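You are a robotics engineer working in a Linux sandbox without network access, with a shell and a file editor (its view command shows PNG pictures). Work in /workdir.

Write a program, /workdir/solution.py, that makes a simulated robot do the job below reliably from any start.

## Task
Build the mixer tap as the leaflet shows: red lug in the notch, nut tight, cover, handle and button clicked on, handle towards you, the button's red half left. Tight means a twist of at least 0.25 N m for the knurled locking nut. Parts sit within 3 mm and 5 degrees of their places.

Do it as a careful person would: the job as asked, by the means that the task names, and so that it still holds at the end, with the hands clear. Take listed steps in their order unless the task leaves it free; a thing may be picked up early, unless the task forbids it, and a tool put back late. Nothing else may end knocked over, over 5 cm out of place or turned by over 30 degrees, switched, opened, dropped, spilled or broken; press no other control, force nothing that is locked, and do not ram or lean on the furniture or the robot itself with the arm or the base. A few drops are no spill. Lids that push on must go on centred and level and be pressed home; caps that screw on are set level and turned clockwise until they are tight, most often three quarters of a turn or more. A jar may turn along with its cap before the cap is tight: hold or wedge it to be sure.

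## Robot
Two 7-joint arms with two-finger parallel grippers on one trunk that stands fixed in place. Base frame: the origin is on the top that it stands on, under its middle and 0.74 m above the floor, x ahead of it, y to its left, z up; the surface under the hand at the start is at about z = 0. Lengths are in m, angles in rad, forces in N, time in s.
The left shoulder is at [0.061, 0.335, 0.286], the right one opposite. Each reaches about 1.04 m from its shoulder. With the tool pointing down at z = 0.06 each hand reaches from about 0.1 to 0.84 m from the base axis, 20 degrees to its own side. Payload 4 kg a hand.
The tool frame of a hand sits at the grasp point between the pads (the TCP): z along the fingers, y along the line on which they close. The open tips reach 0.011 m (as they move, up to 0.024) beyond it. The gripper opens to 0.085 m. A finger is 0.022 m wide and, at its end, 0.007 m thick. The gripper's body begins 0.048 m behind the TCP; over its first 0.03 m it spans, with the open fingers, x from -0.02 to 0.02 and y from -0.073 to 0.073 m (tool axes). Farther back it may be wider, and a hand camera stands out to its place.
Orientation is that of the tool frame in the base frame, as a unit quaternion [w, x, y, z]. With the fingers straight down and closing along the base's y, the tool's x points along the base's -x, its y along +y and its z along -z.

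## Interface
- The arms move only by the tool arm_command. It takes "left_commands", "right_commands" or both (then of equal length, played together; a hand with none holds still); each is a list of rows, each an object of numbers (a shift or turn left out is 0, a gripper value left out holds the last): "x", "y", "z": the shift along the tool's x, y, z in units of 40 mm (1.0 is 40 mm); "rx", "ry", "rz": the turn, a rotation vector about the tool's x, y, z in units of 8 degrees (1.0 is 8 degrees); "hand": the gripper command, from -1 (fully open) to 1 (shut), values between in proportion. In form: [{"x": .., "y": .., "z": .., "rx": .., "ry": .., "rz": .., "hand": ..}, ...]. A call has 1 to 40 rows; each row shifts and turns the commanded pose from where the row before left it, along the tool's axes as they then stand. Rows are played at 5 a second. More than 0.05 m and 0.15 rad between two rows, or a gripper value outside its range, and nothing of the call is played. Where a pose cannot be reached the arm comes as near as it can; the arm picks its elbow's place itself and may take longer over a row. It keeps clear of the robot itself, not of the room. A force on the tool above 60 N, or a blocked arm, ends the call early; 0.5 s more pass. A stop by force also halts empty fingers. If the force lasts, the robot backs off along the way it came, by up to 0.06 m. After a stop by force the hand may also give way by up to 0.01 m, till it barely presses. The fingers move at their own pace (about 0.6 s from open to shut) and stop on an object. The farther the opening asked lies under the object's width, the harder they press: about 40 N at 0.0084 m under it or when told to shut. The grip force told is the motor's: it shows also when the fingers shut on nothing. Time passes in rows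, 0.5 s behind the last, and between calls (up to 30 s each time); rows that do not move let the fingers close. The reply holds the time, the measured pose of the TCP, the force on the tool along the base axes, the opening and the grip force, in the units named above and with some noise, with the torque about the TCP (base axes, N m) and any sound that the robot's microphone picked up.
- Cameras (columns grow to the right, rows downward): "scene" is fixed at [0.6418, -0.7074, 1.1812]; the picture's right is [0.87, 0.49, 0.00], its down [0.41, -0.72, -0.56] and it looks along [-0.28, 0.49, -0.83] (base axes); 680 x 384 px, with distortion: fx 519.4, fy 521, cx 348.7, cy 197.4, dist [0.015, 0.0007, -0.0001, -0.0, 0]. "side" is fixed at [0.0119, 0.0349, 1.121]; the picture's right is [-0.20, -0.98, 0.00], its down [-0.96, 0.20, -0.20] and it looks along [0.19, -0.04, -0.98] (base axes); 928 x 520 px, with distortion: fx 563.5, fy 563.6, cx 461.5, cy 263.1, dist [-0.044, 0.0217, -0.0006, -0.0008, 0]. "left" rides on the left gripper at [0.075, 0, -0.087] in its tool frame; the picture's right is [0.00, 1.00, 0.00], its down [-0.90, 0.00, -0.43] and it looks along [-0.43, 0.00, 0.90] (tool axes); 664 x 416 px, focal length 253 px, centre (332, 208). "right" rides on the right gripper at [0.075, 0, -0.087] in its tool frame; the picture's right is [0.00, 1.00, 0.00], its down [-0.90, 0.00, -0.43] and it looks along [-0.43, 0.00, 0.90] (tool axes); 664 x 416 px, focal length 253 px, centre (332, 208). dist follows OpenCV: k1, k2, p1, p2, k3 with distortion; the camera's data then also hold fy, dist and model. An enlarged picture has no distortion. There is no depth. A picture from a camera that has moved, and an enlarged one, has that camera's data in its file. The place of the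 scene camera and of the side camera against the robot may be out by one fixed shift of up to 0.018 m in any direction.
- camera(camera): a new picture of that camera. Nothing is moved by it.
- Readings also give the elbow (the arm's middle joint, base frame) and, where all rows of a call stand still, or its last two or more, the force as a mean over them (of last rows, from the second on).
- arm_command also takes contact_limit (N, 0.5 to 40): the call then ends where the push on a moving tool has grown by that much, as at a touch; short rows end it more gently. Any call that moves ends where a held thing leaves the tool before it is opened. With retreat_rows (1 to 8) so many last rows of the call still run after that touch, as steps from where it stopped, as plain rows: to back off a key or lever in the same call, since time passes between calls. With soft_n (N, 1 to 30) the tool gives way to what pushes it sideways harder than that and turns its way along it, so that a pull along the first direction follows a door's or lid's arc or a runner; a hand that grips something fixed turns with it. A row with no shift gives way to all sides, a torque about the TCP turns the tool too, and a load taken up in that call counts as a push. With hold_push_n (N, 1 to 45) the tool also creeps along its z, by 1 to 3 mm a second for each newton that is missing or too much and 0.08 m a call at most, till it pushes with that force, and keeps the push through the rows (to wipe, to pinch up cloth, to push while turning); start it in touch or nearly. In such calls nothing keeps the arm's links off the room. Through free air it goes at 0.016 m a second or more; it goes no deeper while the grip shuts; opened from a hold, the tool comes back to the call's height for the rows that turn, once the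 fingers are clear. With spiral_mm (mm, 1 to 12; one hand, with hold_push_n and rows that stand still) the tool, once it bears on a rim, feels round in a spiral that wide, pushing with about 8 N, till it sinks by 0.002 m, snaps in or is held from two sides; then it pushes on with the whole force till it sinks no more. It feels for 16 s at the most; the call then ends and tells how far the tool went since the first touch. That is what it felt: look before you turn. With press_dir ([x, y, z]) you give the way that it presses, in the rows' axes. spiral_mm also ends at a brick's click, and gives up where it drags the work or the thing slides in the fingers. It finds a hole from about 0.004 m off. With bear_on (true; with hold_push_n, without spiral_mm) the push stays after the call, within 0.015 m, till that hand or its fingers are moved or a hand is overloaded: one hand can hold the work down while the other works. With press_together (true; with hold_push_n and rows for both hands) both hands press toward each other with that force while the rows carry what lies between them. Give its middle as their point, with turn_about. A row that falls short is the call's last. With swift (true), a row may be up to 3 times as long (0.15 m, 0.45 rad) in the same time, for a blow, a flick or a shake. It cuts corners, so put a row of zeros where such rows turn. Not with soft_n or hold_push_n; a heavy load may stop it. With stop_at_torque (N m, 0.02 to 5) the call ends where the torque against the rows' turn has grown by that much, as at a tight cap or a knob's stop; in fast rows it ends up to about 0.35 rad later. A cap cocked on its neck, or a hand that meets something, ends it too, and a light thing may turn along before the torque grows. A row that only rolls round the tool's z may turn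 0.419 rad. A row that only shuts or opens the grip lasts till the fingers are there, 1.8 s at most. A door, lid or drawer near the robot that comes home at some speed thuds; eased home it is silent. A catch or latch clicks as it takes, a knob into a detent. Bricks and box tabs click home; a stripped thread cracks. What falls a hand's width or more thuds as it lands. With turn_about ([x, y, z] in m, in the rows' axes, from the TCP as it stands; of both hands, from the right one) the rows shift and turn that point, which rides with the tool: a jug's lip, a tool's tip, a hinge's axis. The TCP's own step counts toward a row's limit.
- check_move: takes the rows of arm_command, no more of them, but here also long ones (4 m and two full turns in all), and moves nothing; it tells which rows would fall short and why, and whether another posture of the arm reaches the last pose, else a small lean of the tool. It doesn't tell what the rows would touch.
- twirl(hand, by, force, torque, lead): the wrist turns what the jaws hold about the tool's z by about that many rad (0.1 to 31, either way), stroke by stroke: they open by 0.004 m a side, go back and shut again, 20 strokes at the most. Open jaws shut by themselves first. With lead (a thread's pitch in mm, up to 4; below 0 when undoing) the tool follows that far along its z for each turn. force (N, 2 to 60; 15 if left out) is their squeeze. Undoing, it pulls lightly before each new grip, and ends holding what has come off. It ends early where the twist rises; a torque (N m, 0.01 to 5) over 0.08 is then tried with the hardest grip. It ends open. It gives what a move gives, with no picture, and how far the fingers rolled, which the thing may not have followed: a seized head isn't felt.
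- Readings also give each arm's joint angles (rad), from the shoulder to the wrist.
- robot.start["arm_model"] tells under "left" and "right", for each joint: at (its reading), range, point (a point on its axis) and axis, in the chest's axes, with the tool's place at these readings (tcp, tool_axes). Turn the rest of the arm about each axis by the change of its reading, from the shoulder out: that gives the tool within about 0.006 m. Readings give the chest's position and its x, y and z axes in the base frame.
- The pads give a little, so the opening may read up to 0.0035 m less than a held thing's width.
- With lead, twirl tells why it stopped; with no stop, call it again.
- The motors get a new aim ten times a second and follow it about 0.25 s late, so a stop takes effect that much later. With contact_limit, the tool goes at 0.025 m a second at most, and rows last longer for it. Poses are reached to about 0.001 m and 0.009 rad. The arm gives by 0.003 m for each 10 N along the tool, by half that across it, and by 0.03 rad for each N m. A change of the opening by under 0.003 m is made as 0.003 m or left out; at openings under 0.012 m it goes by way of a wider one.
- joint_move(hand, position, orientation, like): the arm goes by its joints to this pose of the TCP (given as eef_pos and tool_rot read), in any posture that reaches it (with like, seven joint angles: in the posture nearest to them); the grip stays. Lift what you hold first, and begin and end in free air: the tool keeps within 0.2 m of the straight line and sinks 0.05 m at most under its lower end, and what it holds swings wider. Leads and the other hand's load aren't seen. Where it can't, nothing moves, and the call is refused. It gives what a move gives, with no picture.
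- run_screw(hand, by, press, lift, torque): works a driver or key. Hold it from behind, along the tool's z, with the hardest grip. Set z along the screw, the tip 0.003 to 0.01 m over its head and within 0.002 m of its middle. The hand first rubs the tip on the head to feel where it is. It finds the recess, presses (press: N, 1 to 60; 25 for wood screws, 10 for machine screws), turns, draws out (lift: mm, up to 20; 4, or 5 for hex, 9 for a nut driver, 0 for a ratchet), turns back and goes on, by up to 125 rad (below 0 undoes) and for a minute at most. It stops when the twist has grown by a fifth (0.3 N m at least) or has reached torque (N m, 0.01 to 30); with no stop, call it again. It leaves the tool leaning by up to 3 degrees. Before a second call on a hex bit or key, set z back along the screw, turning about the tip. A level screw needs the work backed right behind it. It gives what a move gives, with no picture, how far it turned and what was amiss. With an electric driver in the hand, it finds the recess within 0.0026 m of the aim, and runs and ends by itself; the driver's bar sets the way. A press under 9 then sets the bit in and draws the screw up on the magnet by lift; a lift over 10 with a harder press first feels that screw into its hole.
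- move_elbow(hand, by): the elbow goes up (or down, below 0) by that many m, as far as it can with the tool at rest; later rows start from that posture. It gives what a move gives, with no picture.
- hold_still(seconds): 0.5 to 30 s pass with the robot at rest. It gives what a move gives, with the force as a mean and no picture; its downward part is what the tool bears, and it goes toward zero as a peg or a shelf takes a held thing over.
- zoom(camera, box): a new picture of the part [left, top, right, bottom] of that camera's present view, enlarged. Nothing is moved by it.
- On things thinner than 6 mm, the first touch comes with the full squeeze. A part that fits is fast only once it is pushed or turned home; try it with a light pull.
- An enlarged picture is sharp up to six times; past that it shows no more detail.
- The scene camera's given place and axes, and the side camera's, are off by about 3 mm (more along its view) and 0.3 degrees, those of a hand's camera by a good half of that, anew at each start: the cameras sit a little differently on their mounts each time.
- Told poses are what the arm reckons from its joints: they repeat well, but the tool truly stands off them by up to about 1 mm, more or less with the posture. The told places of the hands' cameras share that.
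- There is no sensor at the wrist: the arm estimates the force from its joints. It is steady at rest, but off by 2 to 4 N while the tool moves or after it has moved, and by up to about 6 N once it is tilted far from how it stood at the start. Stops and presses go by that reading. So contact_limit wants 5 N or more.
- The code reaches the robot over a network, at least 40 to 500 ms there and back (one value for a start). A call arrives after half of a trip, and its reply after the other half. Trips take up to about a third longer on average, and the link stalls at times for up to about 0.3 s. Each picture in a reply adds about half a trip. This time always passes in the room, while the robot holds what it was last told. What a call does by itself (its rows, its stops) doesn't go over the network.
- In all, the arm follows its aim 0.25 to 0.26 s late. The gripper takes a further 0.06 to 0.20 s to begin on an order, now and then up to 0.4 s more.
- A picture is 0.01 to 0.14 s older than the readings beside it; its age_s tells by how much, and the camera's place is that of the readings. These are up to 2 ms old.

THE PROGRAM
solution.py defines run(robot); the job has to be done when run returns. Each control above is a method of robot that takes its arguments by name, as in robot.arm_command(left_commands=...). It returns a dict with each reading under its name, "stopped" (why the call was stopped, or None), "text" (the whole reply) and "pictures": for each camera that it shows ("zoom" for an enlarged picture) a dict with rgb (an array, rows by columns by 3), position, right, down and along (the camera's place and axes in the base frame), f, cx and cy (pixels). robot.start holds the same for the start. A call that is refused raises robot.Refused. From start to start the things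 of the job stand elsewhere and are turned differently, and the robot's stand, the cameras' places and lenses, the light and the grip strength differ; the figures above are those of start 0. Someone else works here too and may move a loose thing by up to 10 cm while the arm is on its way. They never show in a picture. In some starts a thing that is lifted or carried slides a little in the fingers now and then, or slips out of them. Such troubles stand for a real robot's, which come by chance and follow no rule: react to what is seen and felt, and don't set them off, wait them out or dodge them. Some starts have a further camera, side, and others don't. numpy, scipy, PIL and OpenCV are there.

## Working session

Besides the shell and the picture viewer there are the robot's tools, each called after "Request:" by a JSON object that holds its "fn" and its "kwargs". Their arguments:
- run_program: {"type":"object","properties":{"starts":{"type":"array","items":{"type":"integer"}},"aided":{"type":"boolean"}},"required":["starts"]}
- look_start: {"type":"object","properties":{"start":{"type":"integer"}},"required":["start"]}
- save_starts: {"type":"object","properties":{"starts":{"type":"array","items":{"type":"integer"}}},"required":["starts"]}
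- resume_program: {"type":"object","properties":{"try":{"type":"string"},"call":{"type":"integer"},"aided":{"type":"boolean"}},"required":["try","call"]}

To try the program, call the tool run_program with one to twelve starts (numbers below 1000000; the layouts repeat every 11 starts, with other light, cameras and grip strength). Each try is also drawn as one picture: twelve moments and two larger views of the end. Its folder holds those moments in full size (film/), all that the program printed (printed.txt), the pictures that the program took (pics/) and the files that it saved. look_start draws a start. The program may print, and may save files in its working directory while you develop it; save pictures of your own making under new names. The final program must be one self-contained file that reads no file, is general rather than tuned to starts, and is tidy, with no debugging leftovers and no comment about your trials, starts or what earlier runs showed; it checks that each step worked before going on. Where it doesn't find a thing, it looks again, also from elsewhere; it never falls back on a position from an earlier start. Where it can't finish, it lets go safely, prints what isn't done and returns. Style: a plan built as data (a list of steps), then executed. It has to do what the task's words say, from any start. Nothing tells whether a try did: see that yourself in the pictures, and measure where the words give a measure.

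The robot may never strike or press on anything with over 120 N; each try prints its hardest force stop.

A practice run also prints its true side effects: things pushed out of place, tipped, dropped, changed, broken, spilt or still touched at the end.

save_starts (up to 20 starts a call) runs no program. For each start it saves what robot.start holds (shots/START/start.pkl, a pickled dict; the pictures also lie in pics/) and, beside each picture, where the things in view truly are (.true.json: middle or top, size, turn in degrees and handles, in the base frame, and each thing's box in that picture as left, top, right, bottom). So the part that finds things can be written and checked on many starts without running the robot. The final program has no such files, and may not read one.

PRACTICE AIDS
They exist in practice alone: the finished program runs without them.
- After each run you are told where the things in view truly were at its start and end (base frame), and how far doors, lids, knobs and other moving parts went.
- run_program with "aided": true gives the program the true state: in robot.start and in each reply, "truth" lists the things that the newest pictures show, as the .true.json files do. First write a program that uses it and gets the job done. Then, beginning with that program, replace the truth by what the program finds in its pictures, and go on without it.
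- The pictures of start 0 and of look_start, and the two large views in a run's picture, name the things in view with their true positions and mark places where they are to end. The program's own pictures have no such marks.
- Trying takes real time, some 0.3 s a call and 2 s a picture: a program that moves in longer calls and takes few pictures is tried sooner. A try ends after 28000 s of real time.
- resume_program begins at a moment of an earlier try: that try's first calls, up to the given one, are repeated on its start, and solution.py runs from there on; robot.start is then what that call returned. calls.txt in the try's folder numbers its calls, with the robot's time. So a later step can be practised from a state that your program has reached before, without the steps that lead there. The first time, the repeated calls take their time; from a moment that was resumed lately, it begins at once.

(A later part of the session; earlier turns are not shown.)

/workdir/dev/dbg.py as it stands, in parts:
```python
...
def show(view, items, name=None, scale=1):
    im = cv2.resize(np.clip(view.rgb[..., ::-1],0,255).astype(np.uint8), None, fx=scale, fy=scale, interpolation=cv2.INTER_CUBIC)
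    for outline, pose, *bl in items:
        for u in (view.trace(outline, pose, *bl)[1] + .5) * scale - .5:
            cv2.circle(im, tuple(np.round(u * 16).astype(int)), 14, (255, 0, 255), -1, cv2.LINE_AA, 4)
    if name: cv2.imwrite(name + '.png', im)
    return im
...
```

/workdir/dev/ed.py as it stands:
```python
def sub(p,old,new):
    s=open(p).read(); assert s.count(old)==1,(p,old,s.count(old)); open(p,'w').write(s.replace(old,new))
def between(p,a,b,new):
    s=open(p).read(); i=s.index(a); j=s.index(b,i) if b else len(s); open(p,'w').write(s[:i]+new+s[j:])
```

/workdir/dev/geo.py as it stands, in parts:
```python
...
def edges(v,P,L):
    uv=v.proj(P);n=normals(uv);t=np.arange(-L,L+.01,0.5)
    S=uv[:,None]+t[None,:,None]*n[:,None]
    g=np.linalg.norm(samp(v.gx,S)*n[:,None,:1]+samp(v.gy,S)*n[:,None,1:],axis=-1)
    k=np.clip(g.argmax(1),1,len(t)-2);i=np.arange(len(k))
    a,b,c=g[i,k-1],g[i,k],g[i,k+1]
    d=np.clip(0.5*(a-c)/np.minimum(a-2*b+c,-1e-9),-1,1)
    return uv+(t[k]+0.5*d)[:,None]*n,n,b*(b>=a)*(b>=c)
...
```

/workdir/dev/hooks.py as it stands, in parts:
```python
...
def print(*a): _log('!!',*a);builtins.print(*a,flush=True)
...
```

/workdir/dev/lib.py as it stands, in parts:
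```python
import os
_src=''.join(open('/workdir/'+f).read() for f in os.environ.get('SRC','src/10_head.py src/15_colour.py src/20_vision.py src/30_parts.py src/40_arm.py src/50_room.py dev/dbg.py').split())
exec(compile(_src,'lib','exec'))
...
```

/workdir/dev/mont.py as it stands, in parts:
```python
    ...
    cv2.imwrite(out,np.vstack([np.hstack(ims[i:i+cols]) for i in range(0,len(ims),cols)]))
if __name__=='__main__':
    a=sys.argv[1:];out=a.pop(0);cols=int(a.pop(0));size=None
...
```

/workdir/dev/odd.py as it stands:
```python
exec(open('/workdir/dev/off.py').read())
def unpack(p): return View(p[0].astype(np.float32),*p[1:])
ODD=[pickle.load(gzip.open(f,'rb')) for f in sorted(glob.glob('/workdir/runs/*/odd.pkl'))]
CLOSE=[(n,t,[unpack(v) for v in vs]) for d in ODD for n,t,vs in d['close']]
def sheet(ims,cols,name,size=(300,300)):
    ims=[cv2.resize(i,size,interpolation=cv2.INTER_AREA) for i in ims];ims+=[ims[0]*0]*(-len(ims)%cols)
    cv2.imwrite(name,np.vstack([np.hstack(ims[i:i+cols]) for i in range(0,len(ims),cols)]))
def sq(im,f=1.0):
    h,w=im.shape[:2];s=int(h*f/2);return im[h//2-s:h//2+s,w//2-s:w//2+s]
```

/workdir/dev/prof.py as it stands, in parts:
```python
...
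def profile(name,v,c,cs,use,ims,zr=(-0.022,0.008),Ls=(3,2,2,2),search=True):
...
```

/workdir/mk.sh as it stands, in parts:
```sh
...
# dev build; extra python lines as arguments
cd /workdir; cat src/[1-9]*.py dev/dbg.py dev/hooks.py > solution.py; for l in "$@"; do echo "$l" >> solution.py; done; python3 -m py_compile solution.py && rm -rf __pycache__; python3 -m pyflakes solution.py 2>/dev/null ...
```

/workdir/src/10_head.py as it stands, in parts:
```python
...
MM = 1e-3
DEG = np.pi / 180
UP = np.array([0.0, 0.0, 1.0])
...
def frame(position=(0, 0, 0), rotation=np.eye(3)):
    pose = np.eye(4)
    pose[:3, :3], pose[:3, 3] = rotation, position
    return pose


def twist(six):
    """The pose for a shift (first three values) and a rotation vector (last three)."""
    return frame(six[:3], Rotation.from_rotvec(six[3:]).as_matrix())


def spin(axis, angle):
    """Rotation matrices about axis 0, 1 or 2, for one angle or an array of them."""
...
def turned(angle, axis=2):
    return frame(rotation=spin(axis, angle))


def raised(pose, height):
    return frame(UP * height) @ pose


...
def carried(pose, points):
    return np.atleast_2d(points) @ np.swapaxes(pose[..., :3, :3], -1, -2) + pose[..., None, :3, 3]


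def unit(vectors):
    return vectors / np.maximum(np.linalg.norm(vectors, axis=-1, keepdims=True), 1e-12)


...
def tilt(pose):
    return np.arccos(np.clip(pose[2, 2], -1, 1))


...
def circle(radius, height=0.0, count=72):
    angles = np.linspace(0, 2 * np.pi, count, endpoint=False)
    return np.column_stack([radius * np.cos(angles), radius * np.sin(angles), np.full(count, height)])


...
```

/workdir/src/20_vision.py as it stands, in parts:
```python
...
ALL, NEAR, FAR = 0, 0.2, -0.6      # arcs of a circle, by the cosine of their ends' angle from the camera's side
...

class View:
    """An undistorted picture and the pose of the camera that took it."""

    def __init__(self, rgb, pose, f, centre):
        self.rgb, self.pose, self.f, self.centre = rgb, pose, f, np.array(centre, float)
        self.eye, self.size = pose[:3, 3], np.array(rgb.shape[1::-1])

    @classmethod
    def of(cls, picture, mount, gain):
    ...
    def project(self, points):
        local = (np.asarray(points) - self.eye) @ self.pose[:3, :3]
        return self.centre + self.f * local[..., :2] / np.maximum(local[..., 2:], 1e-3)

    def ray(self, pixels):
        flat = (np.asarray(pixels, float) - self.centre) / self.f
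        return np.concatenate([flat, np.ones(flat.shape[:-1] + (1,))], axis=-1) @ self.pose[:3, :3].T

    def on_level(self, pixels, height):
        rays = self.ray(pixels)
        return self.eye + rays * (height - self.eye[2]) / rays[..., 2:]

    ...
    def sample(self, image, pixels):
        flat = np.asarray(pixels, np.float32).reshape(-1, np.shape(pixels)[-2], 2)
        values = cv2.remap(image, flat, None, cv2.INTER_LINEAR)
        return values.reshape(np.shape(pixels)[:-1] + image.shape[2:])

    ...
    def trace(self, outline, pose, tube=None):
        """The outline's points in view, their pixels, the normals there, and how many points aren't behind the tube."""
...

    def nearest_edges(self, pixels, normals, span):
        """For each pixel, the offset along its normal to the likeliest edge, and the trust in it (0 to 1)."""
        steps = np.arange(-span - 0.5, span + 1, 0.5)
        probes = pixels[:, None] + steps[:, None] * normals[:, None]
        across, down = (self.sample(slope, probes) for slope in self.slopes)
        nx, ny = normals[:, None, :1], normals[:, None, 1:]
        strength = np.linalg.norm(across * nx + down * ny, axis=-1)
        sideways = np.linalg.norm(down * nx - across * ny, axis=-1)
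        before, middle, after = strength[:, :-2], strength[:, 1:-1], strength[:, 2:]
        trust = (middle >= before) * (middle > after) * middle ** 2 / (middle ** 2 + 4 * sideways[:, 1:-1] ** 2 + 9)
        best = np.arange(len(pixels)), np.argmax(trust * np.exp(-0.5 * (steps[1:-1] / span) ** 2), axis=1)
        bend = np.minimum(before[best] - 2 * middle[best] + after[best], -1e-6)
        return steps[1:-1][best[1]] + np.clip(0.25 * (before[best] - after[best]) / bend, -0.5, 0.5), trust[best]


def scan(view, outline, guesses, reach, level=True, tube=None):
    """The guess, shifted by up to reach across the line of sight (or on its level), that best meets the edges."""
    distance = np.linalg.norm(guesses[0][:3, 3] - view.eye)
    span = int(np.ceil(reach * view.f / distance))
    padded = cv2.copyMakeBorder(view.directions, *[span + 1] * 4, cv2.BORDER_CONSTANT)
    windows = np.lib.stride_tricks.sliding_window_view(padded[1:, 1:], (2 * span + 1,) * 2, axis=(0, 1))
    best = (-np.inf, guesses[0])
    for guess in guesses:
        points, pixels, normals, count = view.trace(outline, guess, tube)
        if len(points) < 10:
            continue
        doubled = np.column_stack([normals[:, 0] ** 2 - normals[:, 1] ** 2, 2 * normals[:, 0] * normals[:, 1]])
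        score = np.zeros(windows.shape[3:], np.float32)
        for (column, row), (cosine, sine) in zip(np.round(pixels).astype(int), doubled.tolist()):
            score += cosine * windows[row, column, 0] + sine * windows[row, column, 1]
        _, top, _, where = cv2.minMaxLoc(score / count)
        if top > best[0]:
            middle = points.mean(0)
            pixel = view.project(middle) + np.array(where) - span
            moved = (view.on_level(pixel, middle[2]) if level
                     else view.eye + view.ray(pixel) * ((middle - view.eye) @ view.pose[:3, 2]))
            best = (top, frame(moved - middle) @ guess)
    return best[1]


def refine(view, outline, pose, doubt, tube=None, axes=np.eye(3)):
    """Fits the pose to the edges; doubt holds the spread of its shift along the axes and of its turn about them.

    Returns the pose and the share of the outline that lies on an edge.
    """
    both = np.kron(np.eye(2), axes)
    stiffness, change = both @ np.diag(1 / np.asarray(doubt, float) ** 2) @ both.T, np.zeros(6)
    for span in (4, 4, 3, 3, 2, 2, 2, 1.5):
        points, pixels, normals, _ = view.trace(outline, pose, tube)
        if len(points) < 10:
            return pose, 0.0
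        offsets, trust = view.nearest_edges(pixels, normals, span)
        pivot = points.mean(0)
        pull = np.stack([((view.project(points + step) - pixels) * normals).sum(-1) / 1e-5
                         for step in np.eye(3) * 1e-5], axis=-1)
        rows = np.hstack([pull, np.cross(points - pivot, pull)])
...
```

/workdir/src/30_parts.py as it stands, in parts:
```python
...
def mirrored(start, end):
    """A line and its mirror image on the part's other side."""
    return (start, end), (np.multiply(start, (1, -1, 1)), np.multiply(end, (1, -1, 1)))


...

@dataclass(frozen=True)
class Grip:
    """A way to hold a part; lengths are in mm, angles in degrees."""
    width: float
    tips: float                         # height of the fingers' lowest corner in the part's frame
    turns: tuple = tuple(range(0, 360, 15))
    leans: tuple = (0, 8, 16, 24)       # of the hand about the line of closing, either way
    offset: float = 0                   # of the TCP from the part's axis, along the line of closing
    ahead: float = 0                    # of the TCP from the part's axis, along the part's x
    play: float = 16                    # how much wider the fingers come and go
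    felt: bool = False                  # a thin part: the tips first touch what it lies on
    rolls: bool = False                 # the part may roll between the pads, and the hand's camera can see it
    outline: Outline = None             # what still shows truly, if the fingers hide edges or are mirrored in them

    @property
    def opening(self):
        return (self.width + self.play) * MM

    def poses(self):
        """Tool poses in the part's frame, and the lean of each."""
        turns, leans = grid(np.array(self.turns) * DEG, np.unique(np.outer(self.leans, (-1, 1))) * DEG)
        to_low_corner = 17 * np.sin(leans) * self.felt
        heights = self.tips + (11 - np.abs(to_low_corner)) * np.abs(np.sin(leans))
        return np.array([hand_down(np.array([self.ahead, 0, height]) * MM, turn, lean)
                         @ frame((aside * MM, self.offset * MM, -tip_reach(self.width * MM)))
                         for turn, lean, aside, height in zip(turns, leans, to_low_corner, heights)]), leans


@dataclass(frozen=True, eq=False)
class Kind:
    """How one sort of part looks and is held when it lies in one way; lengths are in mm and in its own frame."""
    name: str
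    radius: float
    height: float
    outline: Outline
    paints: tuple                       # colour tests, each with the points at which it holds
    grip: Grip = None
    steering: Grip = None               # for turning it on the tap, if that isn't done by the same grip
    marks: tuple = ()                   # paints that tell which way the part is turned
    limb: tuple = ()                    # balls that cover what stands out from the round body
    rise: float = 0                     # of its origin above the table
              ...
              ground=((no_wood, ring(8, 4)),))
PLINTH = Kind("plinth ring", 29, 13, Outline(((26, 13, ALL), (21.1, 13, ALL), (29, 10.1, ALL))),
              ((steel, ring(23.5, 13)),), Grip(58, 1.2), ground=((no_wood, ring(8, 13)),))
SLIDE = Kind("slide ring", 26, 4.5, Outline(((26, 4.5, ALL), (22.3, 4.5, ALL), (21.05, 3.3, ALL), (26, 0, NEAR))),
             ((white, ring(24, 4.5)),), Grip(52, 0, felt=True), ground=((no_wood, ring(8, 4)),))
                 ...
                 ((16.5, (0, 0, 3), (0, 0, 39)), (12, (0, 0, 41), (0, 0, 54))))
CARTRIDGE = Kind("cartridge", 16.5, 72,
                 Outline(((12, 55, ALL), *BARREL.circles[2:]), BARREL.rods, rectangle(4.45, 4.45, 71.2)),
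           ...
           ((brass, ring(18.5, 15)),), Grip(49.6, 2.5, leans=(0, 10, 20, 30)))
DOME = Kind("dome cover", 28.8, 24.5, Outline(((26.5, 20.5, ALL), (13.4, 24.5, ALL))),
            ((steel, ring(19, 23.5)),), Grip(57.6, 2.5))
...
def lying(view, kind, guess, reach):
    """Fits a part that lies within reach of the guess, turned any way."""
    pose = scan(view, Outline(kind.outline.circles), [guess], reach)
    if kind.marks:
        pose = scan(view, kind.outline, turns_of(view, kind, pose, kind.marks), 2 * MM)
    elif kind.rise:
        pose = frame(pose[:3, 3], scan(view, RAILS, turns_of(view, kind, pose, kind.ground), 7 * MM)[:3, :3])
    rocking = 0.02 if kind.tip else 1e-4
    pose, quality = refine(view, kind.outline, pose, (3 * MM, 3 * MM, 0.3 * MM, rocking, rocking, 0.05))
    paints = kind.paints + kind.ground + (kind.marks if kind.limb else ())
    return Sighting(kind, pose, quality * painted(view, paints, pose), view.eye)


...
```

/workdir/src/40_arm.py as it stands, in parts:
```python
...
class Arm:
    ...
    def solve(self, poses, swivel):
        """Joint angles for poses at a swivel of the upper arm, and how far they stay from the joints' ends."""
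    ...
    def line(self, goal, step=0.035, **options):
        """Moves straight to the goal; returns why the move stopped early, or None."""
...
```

View /workdir/my/odd1.png

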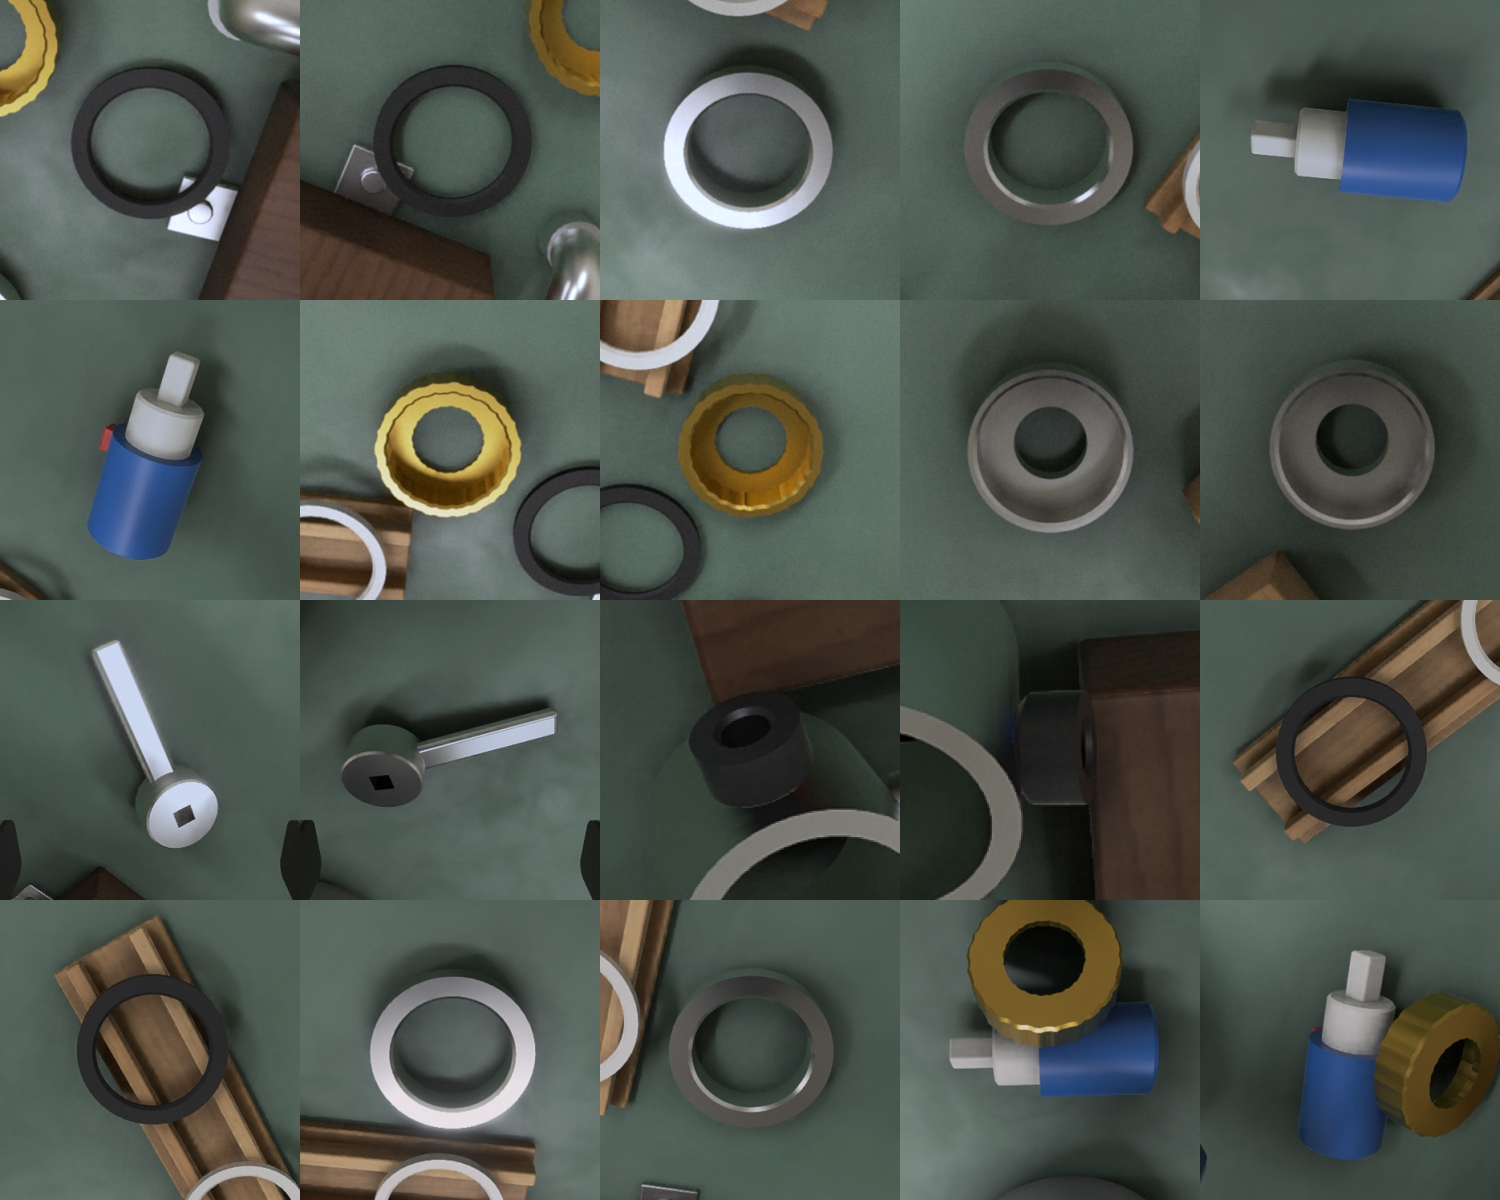

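View /workdir/my/odd2.png

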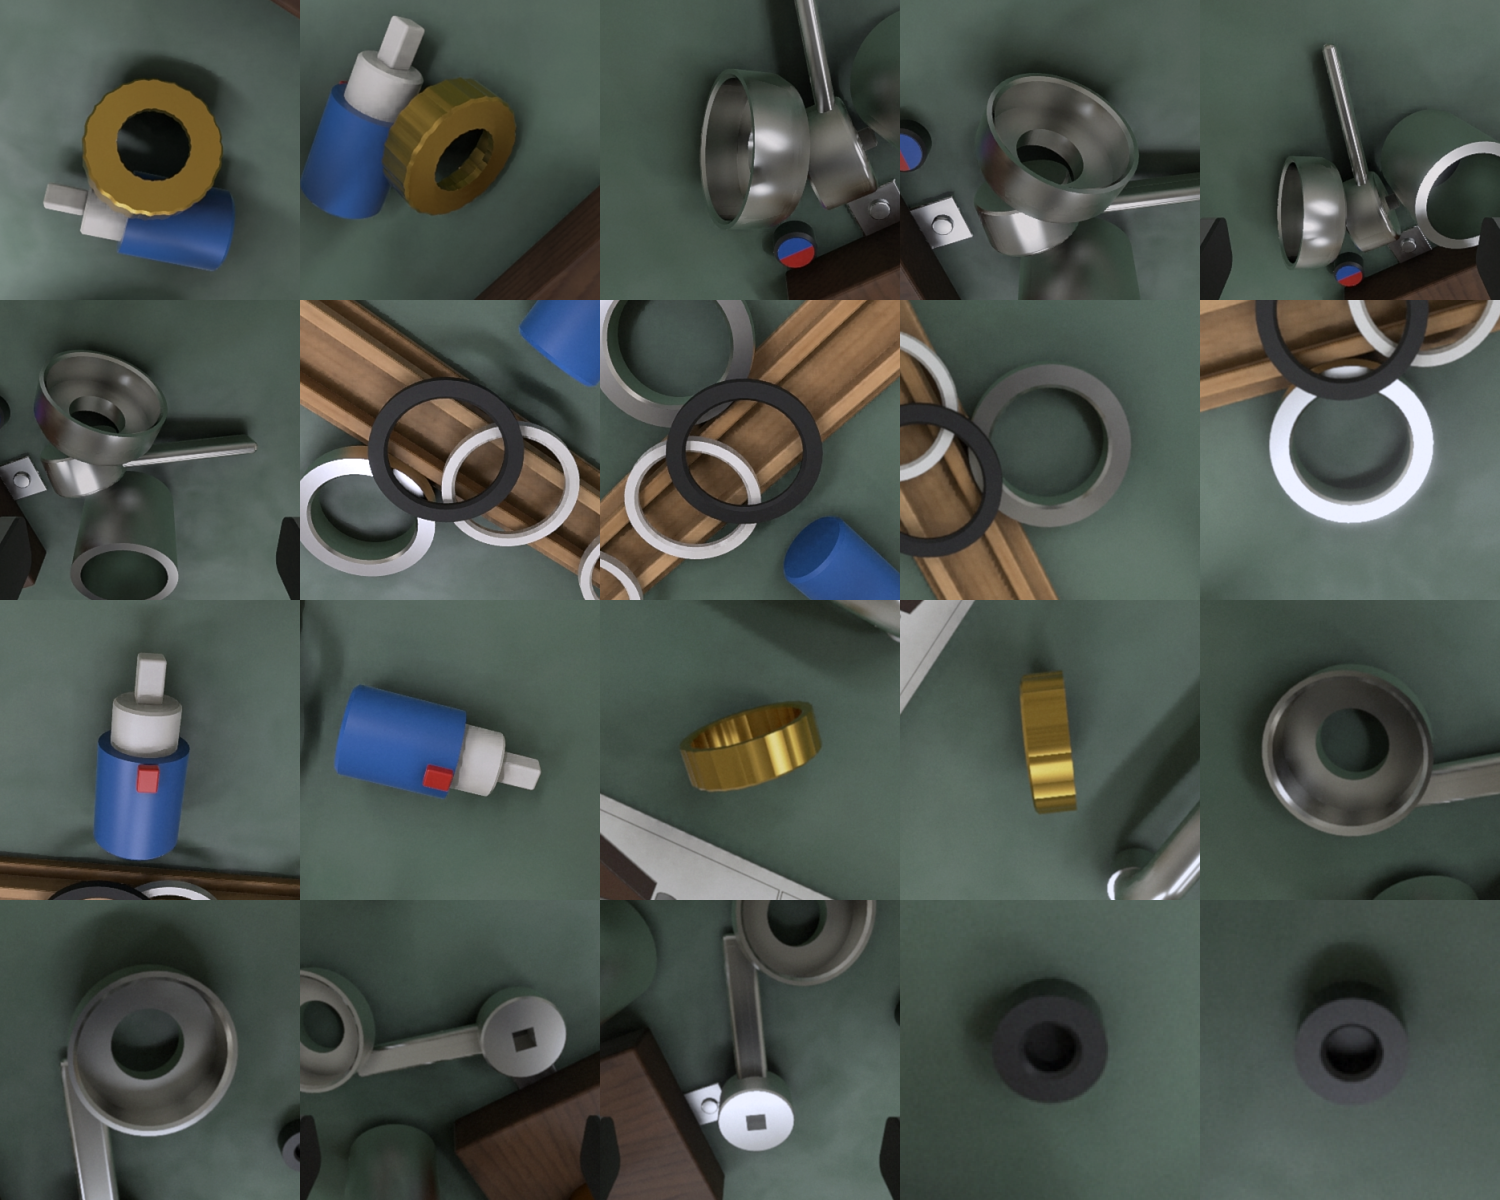

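```bash
cd /workdir; cp -r src src_bak_ctx6; python3 - <<'EOF'
exec(open('dev/ed.py').read())
p='src/20_vision.py'
between(p,'@dataclass(frozen=True)\nclass Outline','class View:','''@dataclass(frozen=True)
class Outline:
    """The edges that a thing shows, in its own frame and in mm."""
    circles: tuple = ()     # radius, height and the arc that shows
    rods: tuple = ()        # radius and end points of cylinders, which show their silhouettes
    lines: tuple = ()       # pairs of end points
    profile: tuple = ()     # radius and height of the corners of a round body that hides the edges behind it

    @classmethod
    def of_body(cls, *profile, rods=(), lines=()):
        """All edges of a round body, to be seen from any side; the profile runs upward on its outer walls."""
        walls = tuple((radius, (0, 0, low), (0, 0, high)) for (radius, low), (next_radius, high) in zip(profile, profile[1:])
                      if radius == next_radius and high > low)
        return cls(tuple((radius, height, ALL) for radius, height in profile if radius), walls + rods, lines, profile)

    @cached_property
    def section(self):
        """The inside of the body, by height and radius, in cells of 0.2 mm."""
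        corners = np.round(np.array(self.profile) * 5).astype(np.int32) + (0, 1)
        section = cv2.fillPoly(np.zeros(corners.max(0)[::-1] + 2, np.uint8), [corners], 1)
        return cv2.erode(section, np.ones((5, 5))) > 0

    def hides(self, points, eye):
        sights = (points[:, None] / MM + unit(eye - points)[:, None] * np.arange(0.8, 70, 1.6)[:, None]) * 5
        rows, columns = np.array(self.section.shape) - 1
        return self.section[np.clip(sights[..., 2] + 1.5, 0, rows).astype(int),
                            np.minimum(np.hypot(sights[..., 0], sights[..., 1]) + 0.5, columns).astype(int)].any(1)

    def seen_from(self, eye):
        """Points on the edges and their tangents, for a camera at eye."""
        points, tangents = [], []
        for radius, height, side in self.circles:
            ring = circle(radius * MM, height * MM, int(np.clip(3.5 * radius, 24, 84)))
            ring = ring[np.sign(side) * (unit(ring[:, :2]) @ unit(eye[:2])) >= abs(side)]
            points.append(ring)
            tangents.append(unit(np.cross(UP, ring)))
        lines = [np.array(line) * MM for line in self.lines]
        for radius, *ends in self.rods:
            ends = np.array(ends) * MM
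            axis = unit(ends[1] - ends[0])
            sight = eye - ends[0] - axis * ((eye - ends[0]) @ axis)
            share = radius * MM / np.linalg.norm(sight)
            for sign in (-1, 1) if share < 0.5 else ():
                normal = share * unit(sight) + sign * np.sqrt(1 - share ** 2) * np.cross(axis, unit(sight))
                lines.append(ends + radius * MM * normal)
        for start, end in lines:
            count = int(np.clip(np.linalg.norm(end - start) / MM, 4, 30))
            points.append(np.linspace(start, end, count))
            tangents.append(np.tile(unit(end - start), (count, 1)))
        points, tangents = np.vstack(points), np.vstack(tangents)
        shown = ~self.hides(points, eye) if self.profile else slice(None)
        return points[shown], tangents[shown]


''')
sub(p,'''    @property
    def lens(self):''','''    def shrunk(self, factor):
        rgb = cv2.resize(self.rgb, None, fx=factor, fy=factor, interpolation=cv2.INTER_AREA)
        return View(rgb, self.pose, self.f * factor, (self.centre + 0.5) * factor - 0.5)

    @property
    def lens(self):''')
between(p,'    def nearest_edges','    def nearest_edges','''    def agreement(self, pixels, normals, span):
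        """How well edges with these normals meet the picture's, summed, for each shift of up to span pixels."""
        padded = cv2.copyMakeBorder(self.directions, *[span + 1] * 4, cv2.BORDER_CONSTANT)
        windows = np.lib.stride_tricks.sliding_window_view(padded[1:, 1:], (2 * span + 1,) * 2, axis=(0, 1))
        doubled = np.column_stack([normals[:, 0] ** 2 - normals[:, 1] ** 2, 2 * normals[:, 0] * normals[:, 1]])
        score = np.zeros(windows.shape[3:], np.float32)
        for (column, row), (cosine, sine) in zip(np.round(pixels).astype(int).tolist(), doubled.tolist()):
            score += cosine * windows[row, column, 0] + sine * windows[row, column, 1]
        return score

''')
between(p,'def scan(view',None,'''def scan(view, outline, guesses, reach, level=True, tube=None):
    """The guess, shifted by up to reach across the line of sight (or on its level), that best meets the edges."""
    span = int(np.ceil(reach * view.f / np.linalg.norm(guesses[0][:3, 3] - view.eye)))
    best = (-np.inf, guesses[0])
    for guess in guesses:
        points, pixels, normals, count = view.trace(outline, guess, tube)
        if len(points) < 10:
            continue
        _, top, _, where = cv2.minMaxLoc(view.agreement(pixels, normals, span) / count)
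        if top > best[0]:
            middle = points.mean(0)
            pixel = view.project(middle) + np.array(where) - span
            moved = (view.on_level(pixel, middle[2]) if level
                     else view.eye + view.ray(pixel) * ((middle - view.eye) @ view.pose[:3, 2]))
            best = (top, frame(moved - middle) @ guess)
    return best[1]


def refine(views, outline, pose, doubt, tube=None, axes=np.eye(3)):
    """Fits the pose to the edges; doubt holds the spread of its shift along the axes and of its turn about them.

    Returns the pose and the share of the outline that lies on an edge.
    """
    both = np.kron(np.eye(2), axes)
    stiffness, change = both @ np.diag(1 / np.asarray(doubt, float) ** 2) @ both.T, np.zeros(6)
    for span in (4, 4, 3, 3, 2, 2, 2, 1.5):
        traces = [view.trace(outline, pose, tube)[:3] for view in views]
        if min(len(points) for points, _, _ in traces) < 10:
            return pose, 0.0
        pivot, equations = traces[0][0].mean(0), []
        for view, (points, pixels, normals) in zip(views, traces):
            pull = np.stack([((view.project(points + step) - pixels) * normals).sum(-1) / 1e-5
                             for step in np.eye(3) * 1e-5], axis=-1)
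            equations.append((np.hstack([pull, np.cross(points - pivot, pull)]), *view.nearest_edges(pixels, normals, span)))
        rows, offsets, trust = (np.concatenate(each) for each in zip(*equations))
        weighted = rows.T * (trust / (1 + (3 * offsets / span) ** 2))
        step = np.linalg.solve(weighted @ rows + stiffness, weighted @ offsets - stiffness @ change)
        change += step
        pose = frame(pivot) @ twist(step) @ frame(-pivot) @ pose
    return pose, float(np.mean(trust * (np.abs(offsets) < 1.2)))


''')
import re
for f in ('src/30_parts.py','src/70_scout.py','dev/hooks.py'):
    s=open(f).read();s=s.replace('refine(view,','refine([view],');open(f,'w').write(s)
EOF
cat > dev/any1.py <<'EOF'
exec(open('/workdir/dev/odd.py').read())
def flat_ring(R,h): return Outline.of_body((22.3,0),(R,0),(R,h),(22.3,h),(21.05,h-1.2),(21.05,1.2))
LEV=(*mirrored((25,7.15,18.7),(86,7.15,32)),*mirrored((25,7.15,12),(86,7.15,25.3)))
SH={'gasket':flat_ring(28,4),'slide ring':flat_ring(26,4.5),
 'plinth ring':Outline.of_body((22.3,0),(29,0),(29,10.1),(26,13),(21.1,13),(21.1,1.2)),
 'nut':Outline.of_body((21,0),(24.8,0),(24.8,14),(23.8,15),(13,15),(13,12),(21,12)),
 'dome cover':Outline.of_body((26.5,0),(28.8,0),(28.8,17),(26.5,20.5),(13.4,24.5),(13.4,16),(25.5,16)),
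 'cartridge':Outline.of_body((0,0),(16.5,0),(16.5,40),(12,40),(12,55),(5.3,55),(5.3,72),(0,72)),
 'handle':Outline.of_body((0,0),(20,0),(20,20.5),(4,22),(4,28),(0,28),lines=LEV),
 'button':Outline.of_body((4.5,0),(10,0),(10,9.5),(8.3,11.5),(0,11.5),(0,8),(4.5,8))}
def sphere(step):
    return np.array([frame(rotation=spin(2,t)@spin(1,a)) for a in np.arange(0,np.pi+.01,step) for t in np.linspace(0,2*np.pi,max(1,round(2*np.pi*np.sin(a)/step)),endpoint=False)])
def vote(views,outline,guess,middle,shifts):
    total=0
    for view in views:
        _,pixels,normals,count=view.trace(outline,guess)
        moves=view.project(middle+shifts)-view.project(middle)
        span=int(np.abs(moves).max())+2
        total=total+view.sample(view.agreement(pixels,normals,span),moves+span)-BASE*count
    i=np.argmax(total);return total.flat[i],frame(shifts.reshape(-1,3)[i])@guess
BASE=0.15
def anyhow(views,shape,spot,reach,levels=(0,14*MM,28*MM),K=8):
    prof=np.array(shape.profile)*MM;h=prof[:,1].max();size=np.hypot(prof[:,0],prof[:,1]-h/2).max()
    pts=np.vstack([circle(r,z,24) for r,z in prof]);hub=replace(shape,lines=())
    coarse=[v.shrunk(min(1,26/size*np.linalg.norm(v.eye-spot)/v.f)) for v in views]
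    st=size/24;xy=np.arange(-reach,reach,st)
    shifts=np.stack(np.meshgrid(xy,xy,np.arange(-7*MM,7*MM,2*st)),-1).reshape(len(xy),-1,3)
    found=[]
    for R in sphere(15*DEG):
        P=R@frame((0,0,-h/2));low=carried(P,pts)[:,2].min()
        for L in levels:
            m=spot*[1,1,0]+UP*(L+4*MM-low)
            found.append(vote(coarse,hub,frame(m)@P,m,shifts))
    found.sort(key=lambda f:-f[0]);fits=[];tried=[]
    for s,P in found:
        if any(P[:3,2]@Q[:3,2]>np.cos(22*DEG) and np.linalg.norm((P-Q)[:3,3])<0.4*size for Q in tried): continue
        tried.append(P);d=(3*MM,)*3+(0.15,)*3
        P=refine(coarse,hub,P,d)[0]
        if shape.lines:
            P=max((vote(coarse,replace(shape,circles=(),rods=()),P@turned(a),P[:3,3],np.zeros((1,1,3))) for a in np.arange(0,360,2)*DEG),key=lambda f:f[0])[1]
            P=refine(coarse,shape,P,d)[0]
        P=refine([v.shrunk(min(1,2*c.f/v.f)) for v,c in zip(views,coarse)],shape,P,d)[0]
        P,q=refine(views,shape,P,d);n=sum(v.trace(shape,P)[3] for v in views)
        fits.append((q,n,s,P,carried(P,pts)[:,2].min()))
        if len(tried)>=K: break
    return sorted(fits,key=lambda f:-(f[0]-0.2)*f[1])
if __name__=='__main__':
    ims=[];OUT={}
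    rng=np.random.default_rng(0)
    for i,(n,t,vs) in enumerate(CLOSE):
        t0=time.time();spot=np.array(t['centre'])+rng.uniform(-8,8,3)*MM
        fits=anyhow(vs,SH[n],spot,(55 if n=='handle' else 18)*MM);OUT[i]=fits[0][3]
        print(i,n,t['tilt'],f'{time.time()-t0:.1f}s',' | '.join(f"q{q:.2f} n{c} s{s:.0f} t{tilt(P)/DEG:.0f} z{z*1000:.0f}" for q,c,s,P,z in fits[:4]),flush=True)
        ims.append(sq(show(vs[0],[(SH[n],fits[0][3])]),0.45 if n=='button' else 0.9))
    sheet(ims,5,'my/odd3.png');pickle.dump(OUT,open('my/odd_poses.pkl','wb'))
EOF
python3 dev/any1.py
```

```text
0 gasket 177 8.2s q0.74 n1094 s508 t177 z-0 | q0.74 n1093 s509 t4 z-0 | q0.34 n1076 s322 t160 z-4 | q0.34 n1076 s322 t20 z-4
1 plinth ring 180 7.7s q0.77 n1001 s513 t180 z-0 | q0.30 n1081 s527 t6 z1 | q0.28 n979 s327 t167 z-3 | q0.27 n979 s341 t160 z-5
2 cartridge 90 6.3s q0.63 n771 s156 t90 z0 | q0.63 n768 s214 t90 z0 | q0.21 n731 s116 t108 z10 | q0.20 n873 s78 t71 z0
3 nut 180 9.7s q0.59 n1019 s634 t180 z-0 | q0.41 n919 s572 t0 z1 | q0.30 n1020 s479 t158 z-3 | q0.27 n1023 s485 t171 z4
4 dome cover 180 8.0s q0.36 n1109 s626 t179 z6 | q0.33 n1071 s509 t161 z4 | q0.31 n1083 s498 t157 z1 | q0.33 n896 s477 t8 z-10
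5 handle 161 32.2s q0.47 n793 s197 t160 z-2 | q0.37 n894 s168 t24 z1 | q0.34 n945 s219 t19 z-0 | q0.34 n944 s153 t18 z-3
6 button 101 12.3s q0.48 n311 s80 t100 z29 | q0.40 n293 s69 t81 z28 | q0.33 n335 s76 t117 z25 | q0.31 n332 s38 t113 z21
7 gasket 0 8.4s q0.70 n1084 s566 t180 z13 | q0.70 n1084 s566 t0 z13 | q0.69 n1085 s578 t0 z13 | q0.69 n1085 s578 t180 z13
8 plinth ring 180 8.9s q0.81 n999 s586 t179 z-1 | q0.33 n982 s391 t166 z-3 | q0.31 n1053 s603 t11 z-1 | q0.31 n1001 s398 t162 z-3
9 cartridge 90 7.2s q0.42 n772 s123 t88 z-2 | q0.41 n771 s73 t88 z-2 | q0.22 n770 s40 t93 z0 | q0.21 n674 s28 t124 z9
10 nut 40 11.4s q0.65 n945 s393 t39 z-1 | q0.65 n947 s324 t39 z-1 | q0.33 n928 s248 t33 z0 | q0.26 n914 s286 t19 z-1
11 dome cover 109 10.5s q0.51 n981 s141 t109 z-2 | q0.28 n811 s87 t65 z-2 | q0.24 n1002 s84 t113 z0 | q0.23 n870 s112 t27 z3
12 handle 90 32.4s q0.29 n943 s139 t10 z31 | q0.25 n781 s118 t162 z27 | q0.24 n678 s125 t157 z31 | q0.22 n791 s169 t175 z31
13 gasket 0 9.2s q0.80 n1106 s363 t180 z18 | q0.80 n1104 s363 t0 z18 | q0.31 n1077 s227 t161 z12 | q0.31 n1077 s227 t19 z12
14 plinth ring 174 10.6s q0.51 n1009 s556 t174 z1 | q0.38 n1007 s424 t165 z-3 | q0.35 n988 s418 t159 z-6 | q0.33 n1001 s440 t156 z-6
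15 cartridge 90 6.4s q0.61 n744 s228 t89 z-1 | q0.61 n743 s152 t89 z-1 | q0.23 n592 s94 t135 z-3 | q0.18 n611 s80 t121 z10
16 nut 90 8.9s q0.63 n812 s344 t90 z1 | q0.36 n815 s337 t91 z1 | q0.24 n834 s180 t104 z37 | q0.17 n878 s185 t13 z14
17 dome cover 169 8.0s q0.62 n1058 s486 t169 z1 | q0.37 n889 s306 t20 z1 | q0.33 n1073 s372 t158 z-2 | q0.32 n891 s355 t8 z3
18 handle 176 29.5s q0.54 n791 s157 t177 z-1 | q0.52 n791 s128 t174 z-0 | q0.46 n790 s129 t179 z-2 | q0.36 n945 s225 t2 z5
19 button 180 13.7s q0.58 n320 s130 t180 z-1 | q0.57 n321 s124 t180 z-1 | q0.57 n321 s152 t180 z-1 | q0.52 n303 s121 t0 z2
```

View /workdir/my/odd3.png

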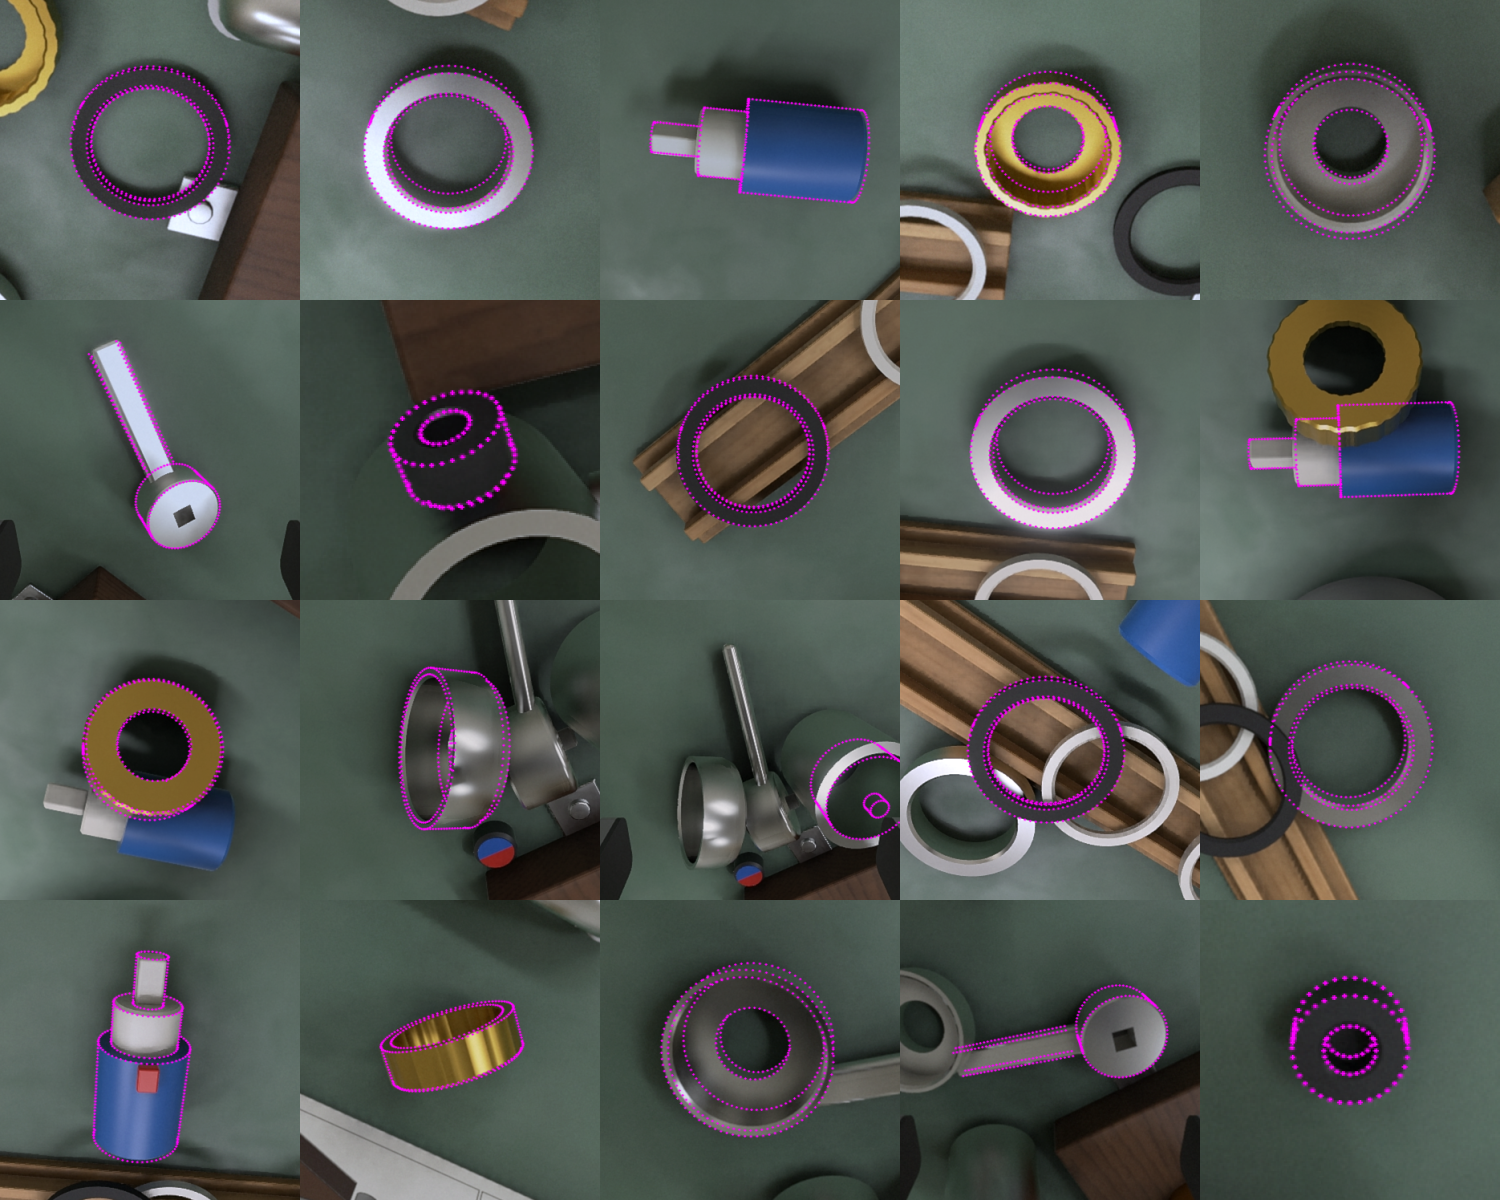

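```bash
cd /workdir; cat > dev/any2.py <<'EOF'
__name__='x';exec(open('/workdir/dev/any1.py').read())
OUT=pickle.load(open('my/odd_poses.pkl','rb'))
n,t,vs=CLOSE[4];OUT[4]=refine(vs,SH[n],raised(OUT[4],-5.5*MM),(3*MM,)*3+(0.1,)*3)[0]
ims=[]
for name,idx in (('dome cover',(4,11,17)),('nut',(3,10,16)),('plinth ring',(1,8,14)),('button',(6,19)),('handle',(5,18)),('cartridge',(2,9,15))):
    prof=np.array(SH[name].profile);rs=np.arange(0.5,prof[:,0].max()+3,0.1);zs=np.arange(-3,prof[:,1].max()+3,0.1 if name!='cartridge' else 0.25)
    heat=np.zeros((len(zs),len(rs)))
    for i in idx:
        for v in CLOSE[i][2]:
            for a in np.arange(0,360,6)*DEG:
                R,Z=np.meshgrid(rs,zs);p=carried(OUT[i],np.stack([R*np.cos(a),R*np.sin(a),Z],-1).reshape(-1,3)*MM)
                px=v.project(p);tn=unit(v.project(p+OUT[i][:3,:3]@[-np.sin(a),np.cos(a),0]*1e-4)-px)
                ac,dn=(v.sample(s,px.reshape(len(zs),-1,2)).reshape(-1,3) for s in v.slopes)
                g=np.linalg.norm(ac*tn[:,1:]-dn*tn[:,:1],axis=1);s=np.linalg.norm(ac*tn[:,:1]+dn*tn[:,1:],axis=1)
                heat+=(g/(g+3*s+6)).reshape(heat.shape)
    im=cv2.applyColorMap(np.uint8(255*((heat-heat.min())/np.ptp(heat))**1.5),cv2.COLORMAP_INFERNO)
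    k=500/im.shape[0],500/im.shape[1];im=cv2.resize(im,(500,500))[::-1].copy()
    f=lambda r,z:(int((r-rs[0])/np.ptp(rs)*500),int(500-(z-zs[0])/np.ptp(zs)*500))
    for r in range(0,32,5): cv2.putText(im,str(r),(f(r,0)[0]-4,495),0,0.4,(255,255,255));cv2.line(im,(f(r,0)[0],470),(f(r,0)[0],482),(255,255,255))
    for z in range(0,75,5): cv2.putText(im,'-'+str(z),(0,f(0,z)[1]+4),0,0.4,(255,255,255))
    for r,z in prof: cv2.circle(im,f(r,z),4,(0,255,0))
    ims.append(im)
sheet(ims,3,'my/prof.png',(500,500))
EOF
python3 dev/any2.py
```

```text
(no output)
```

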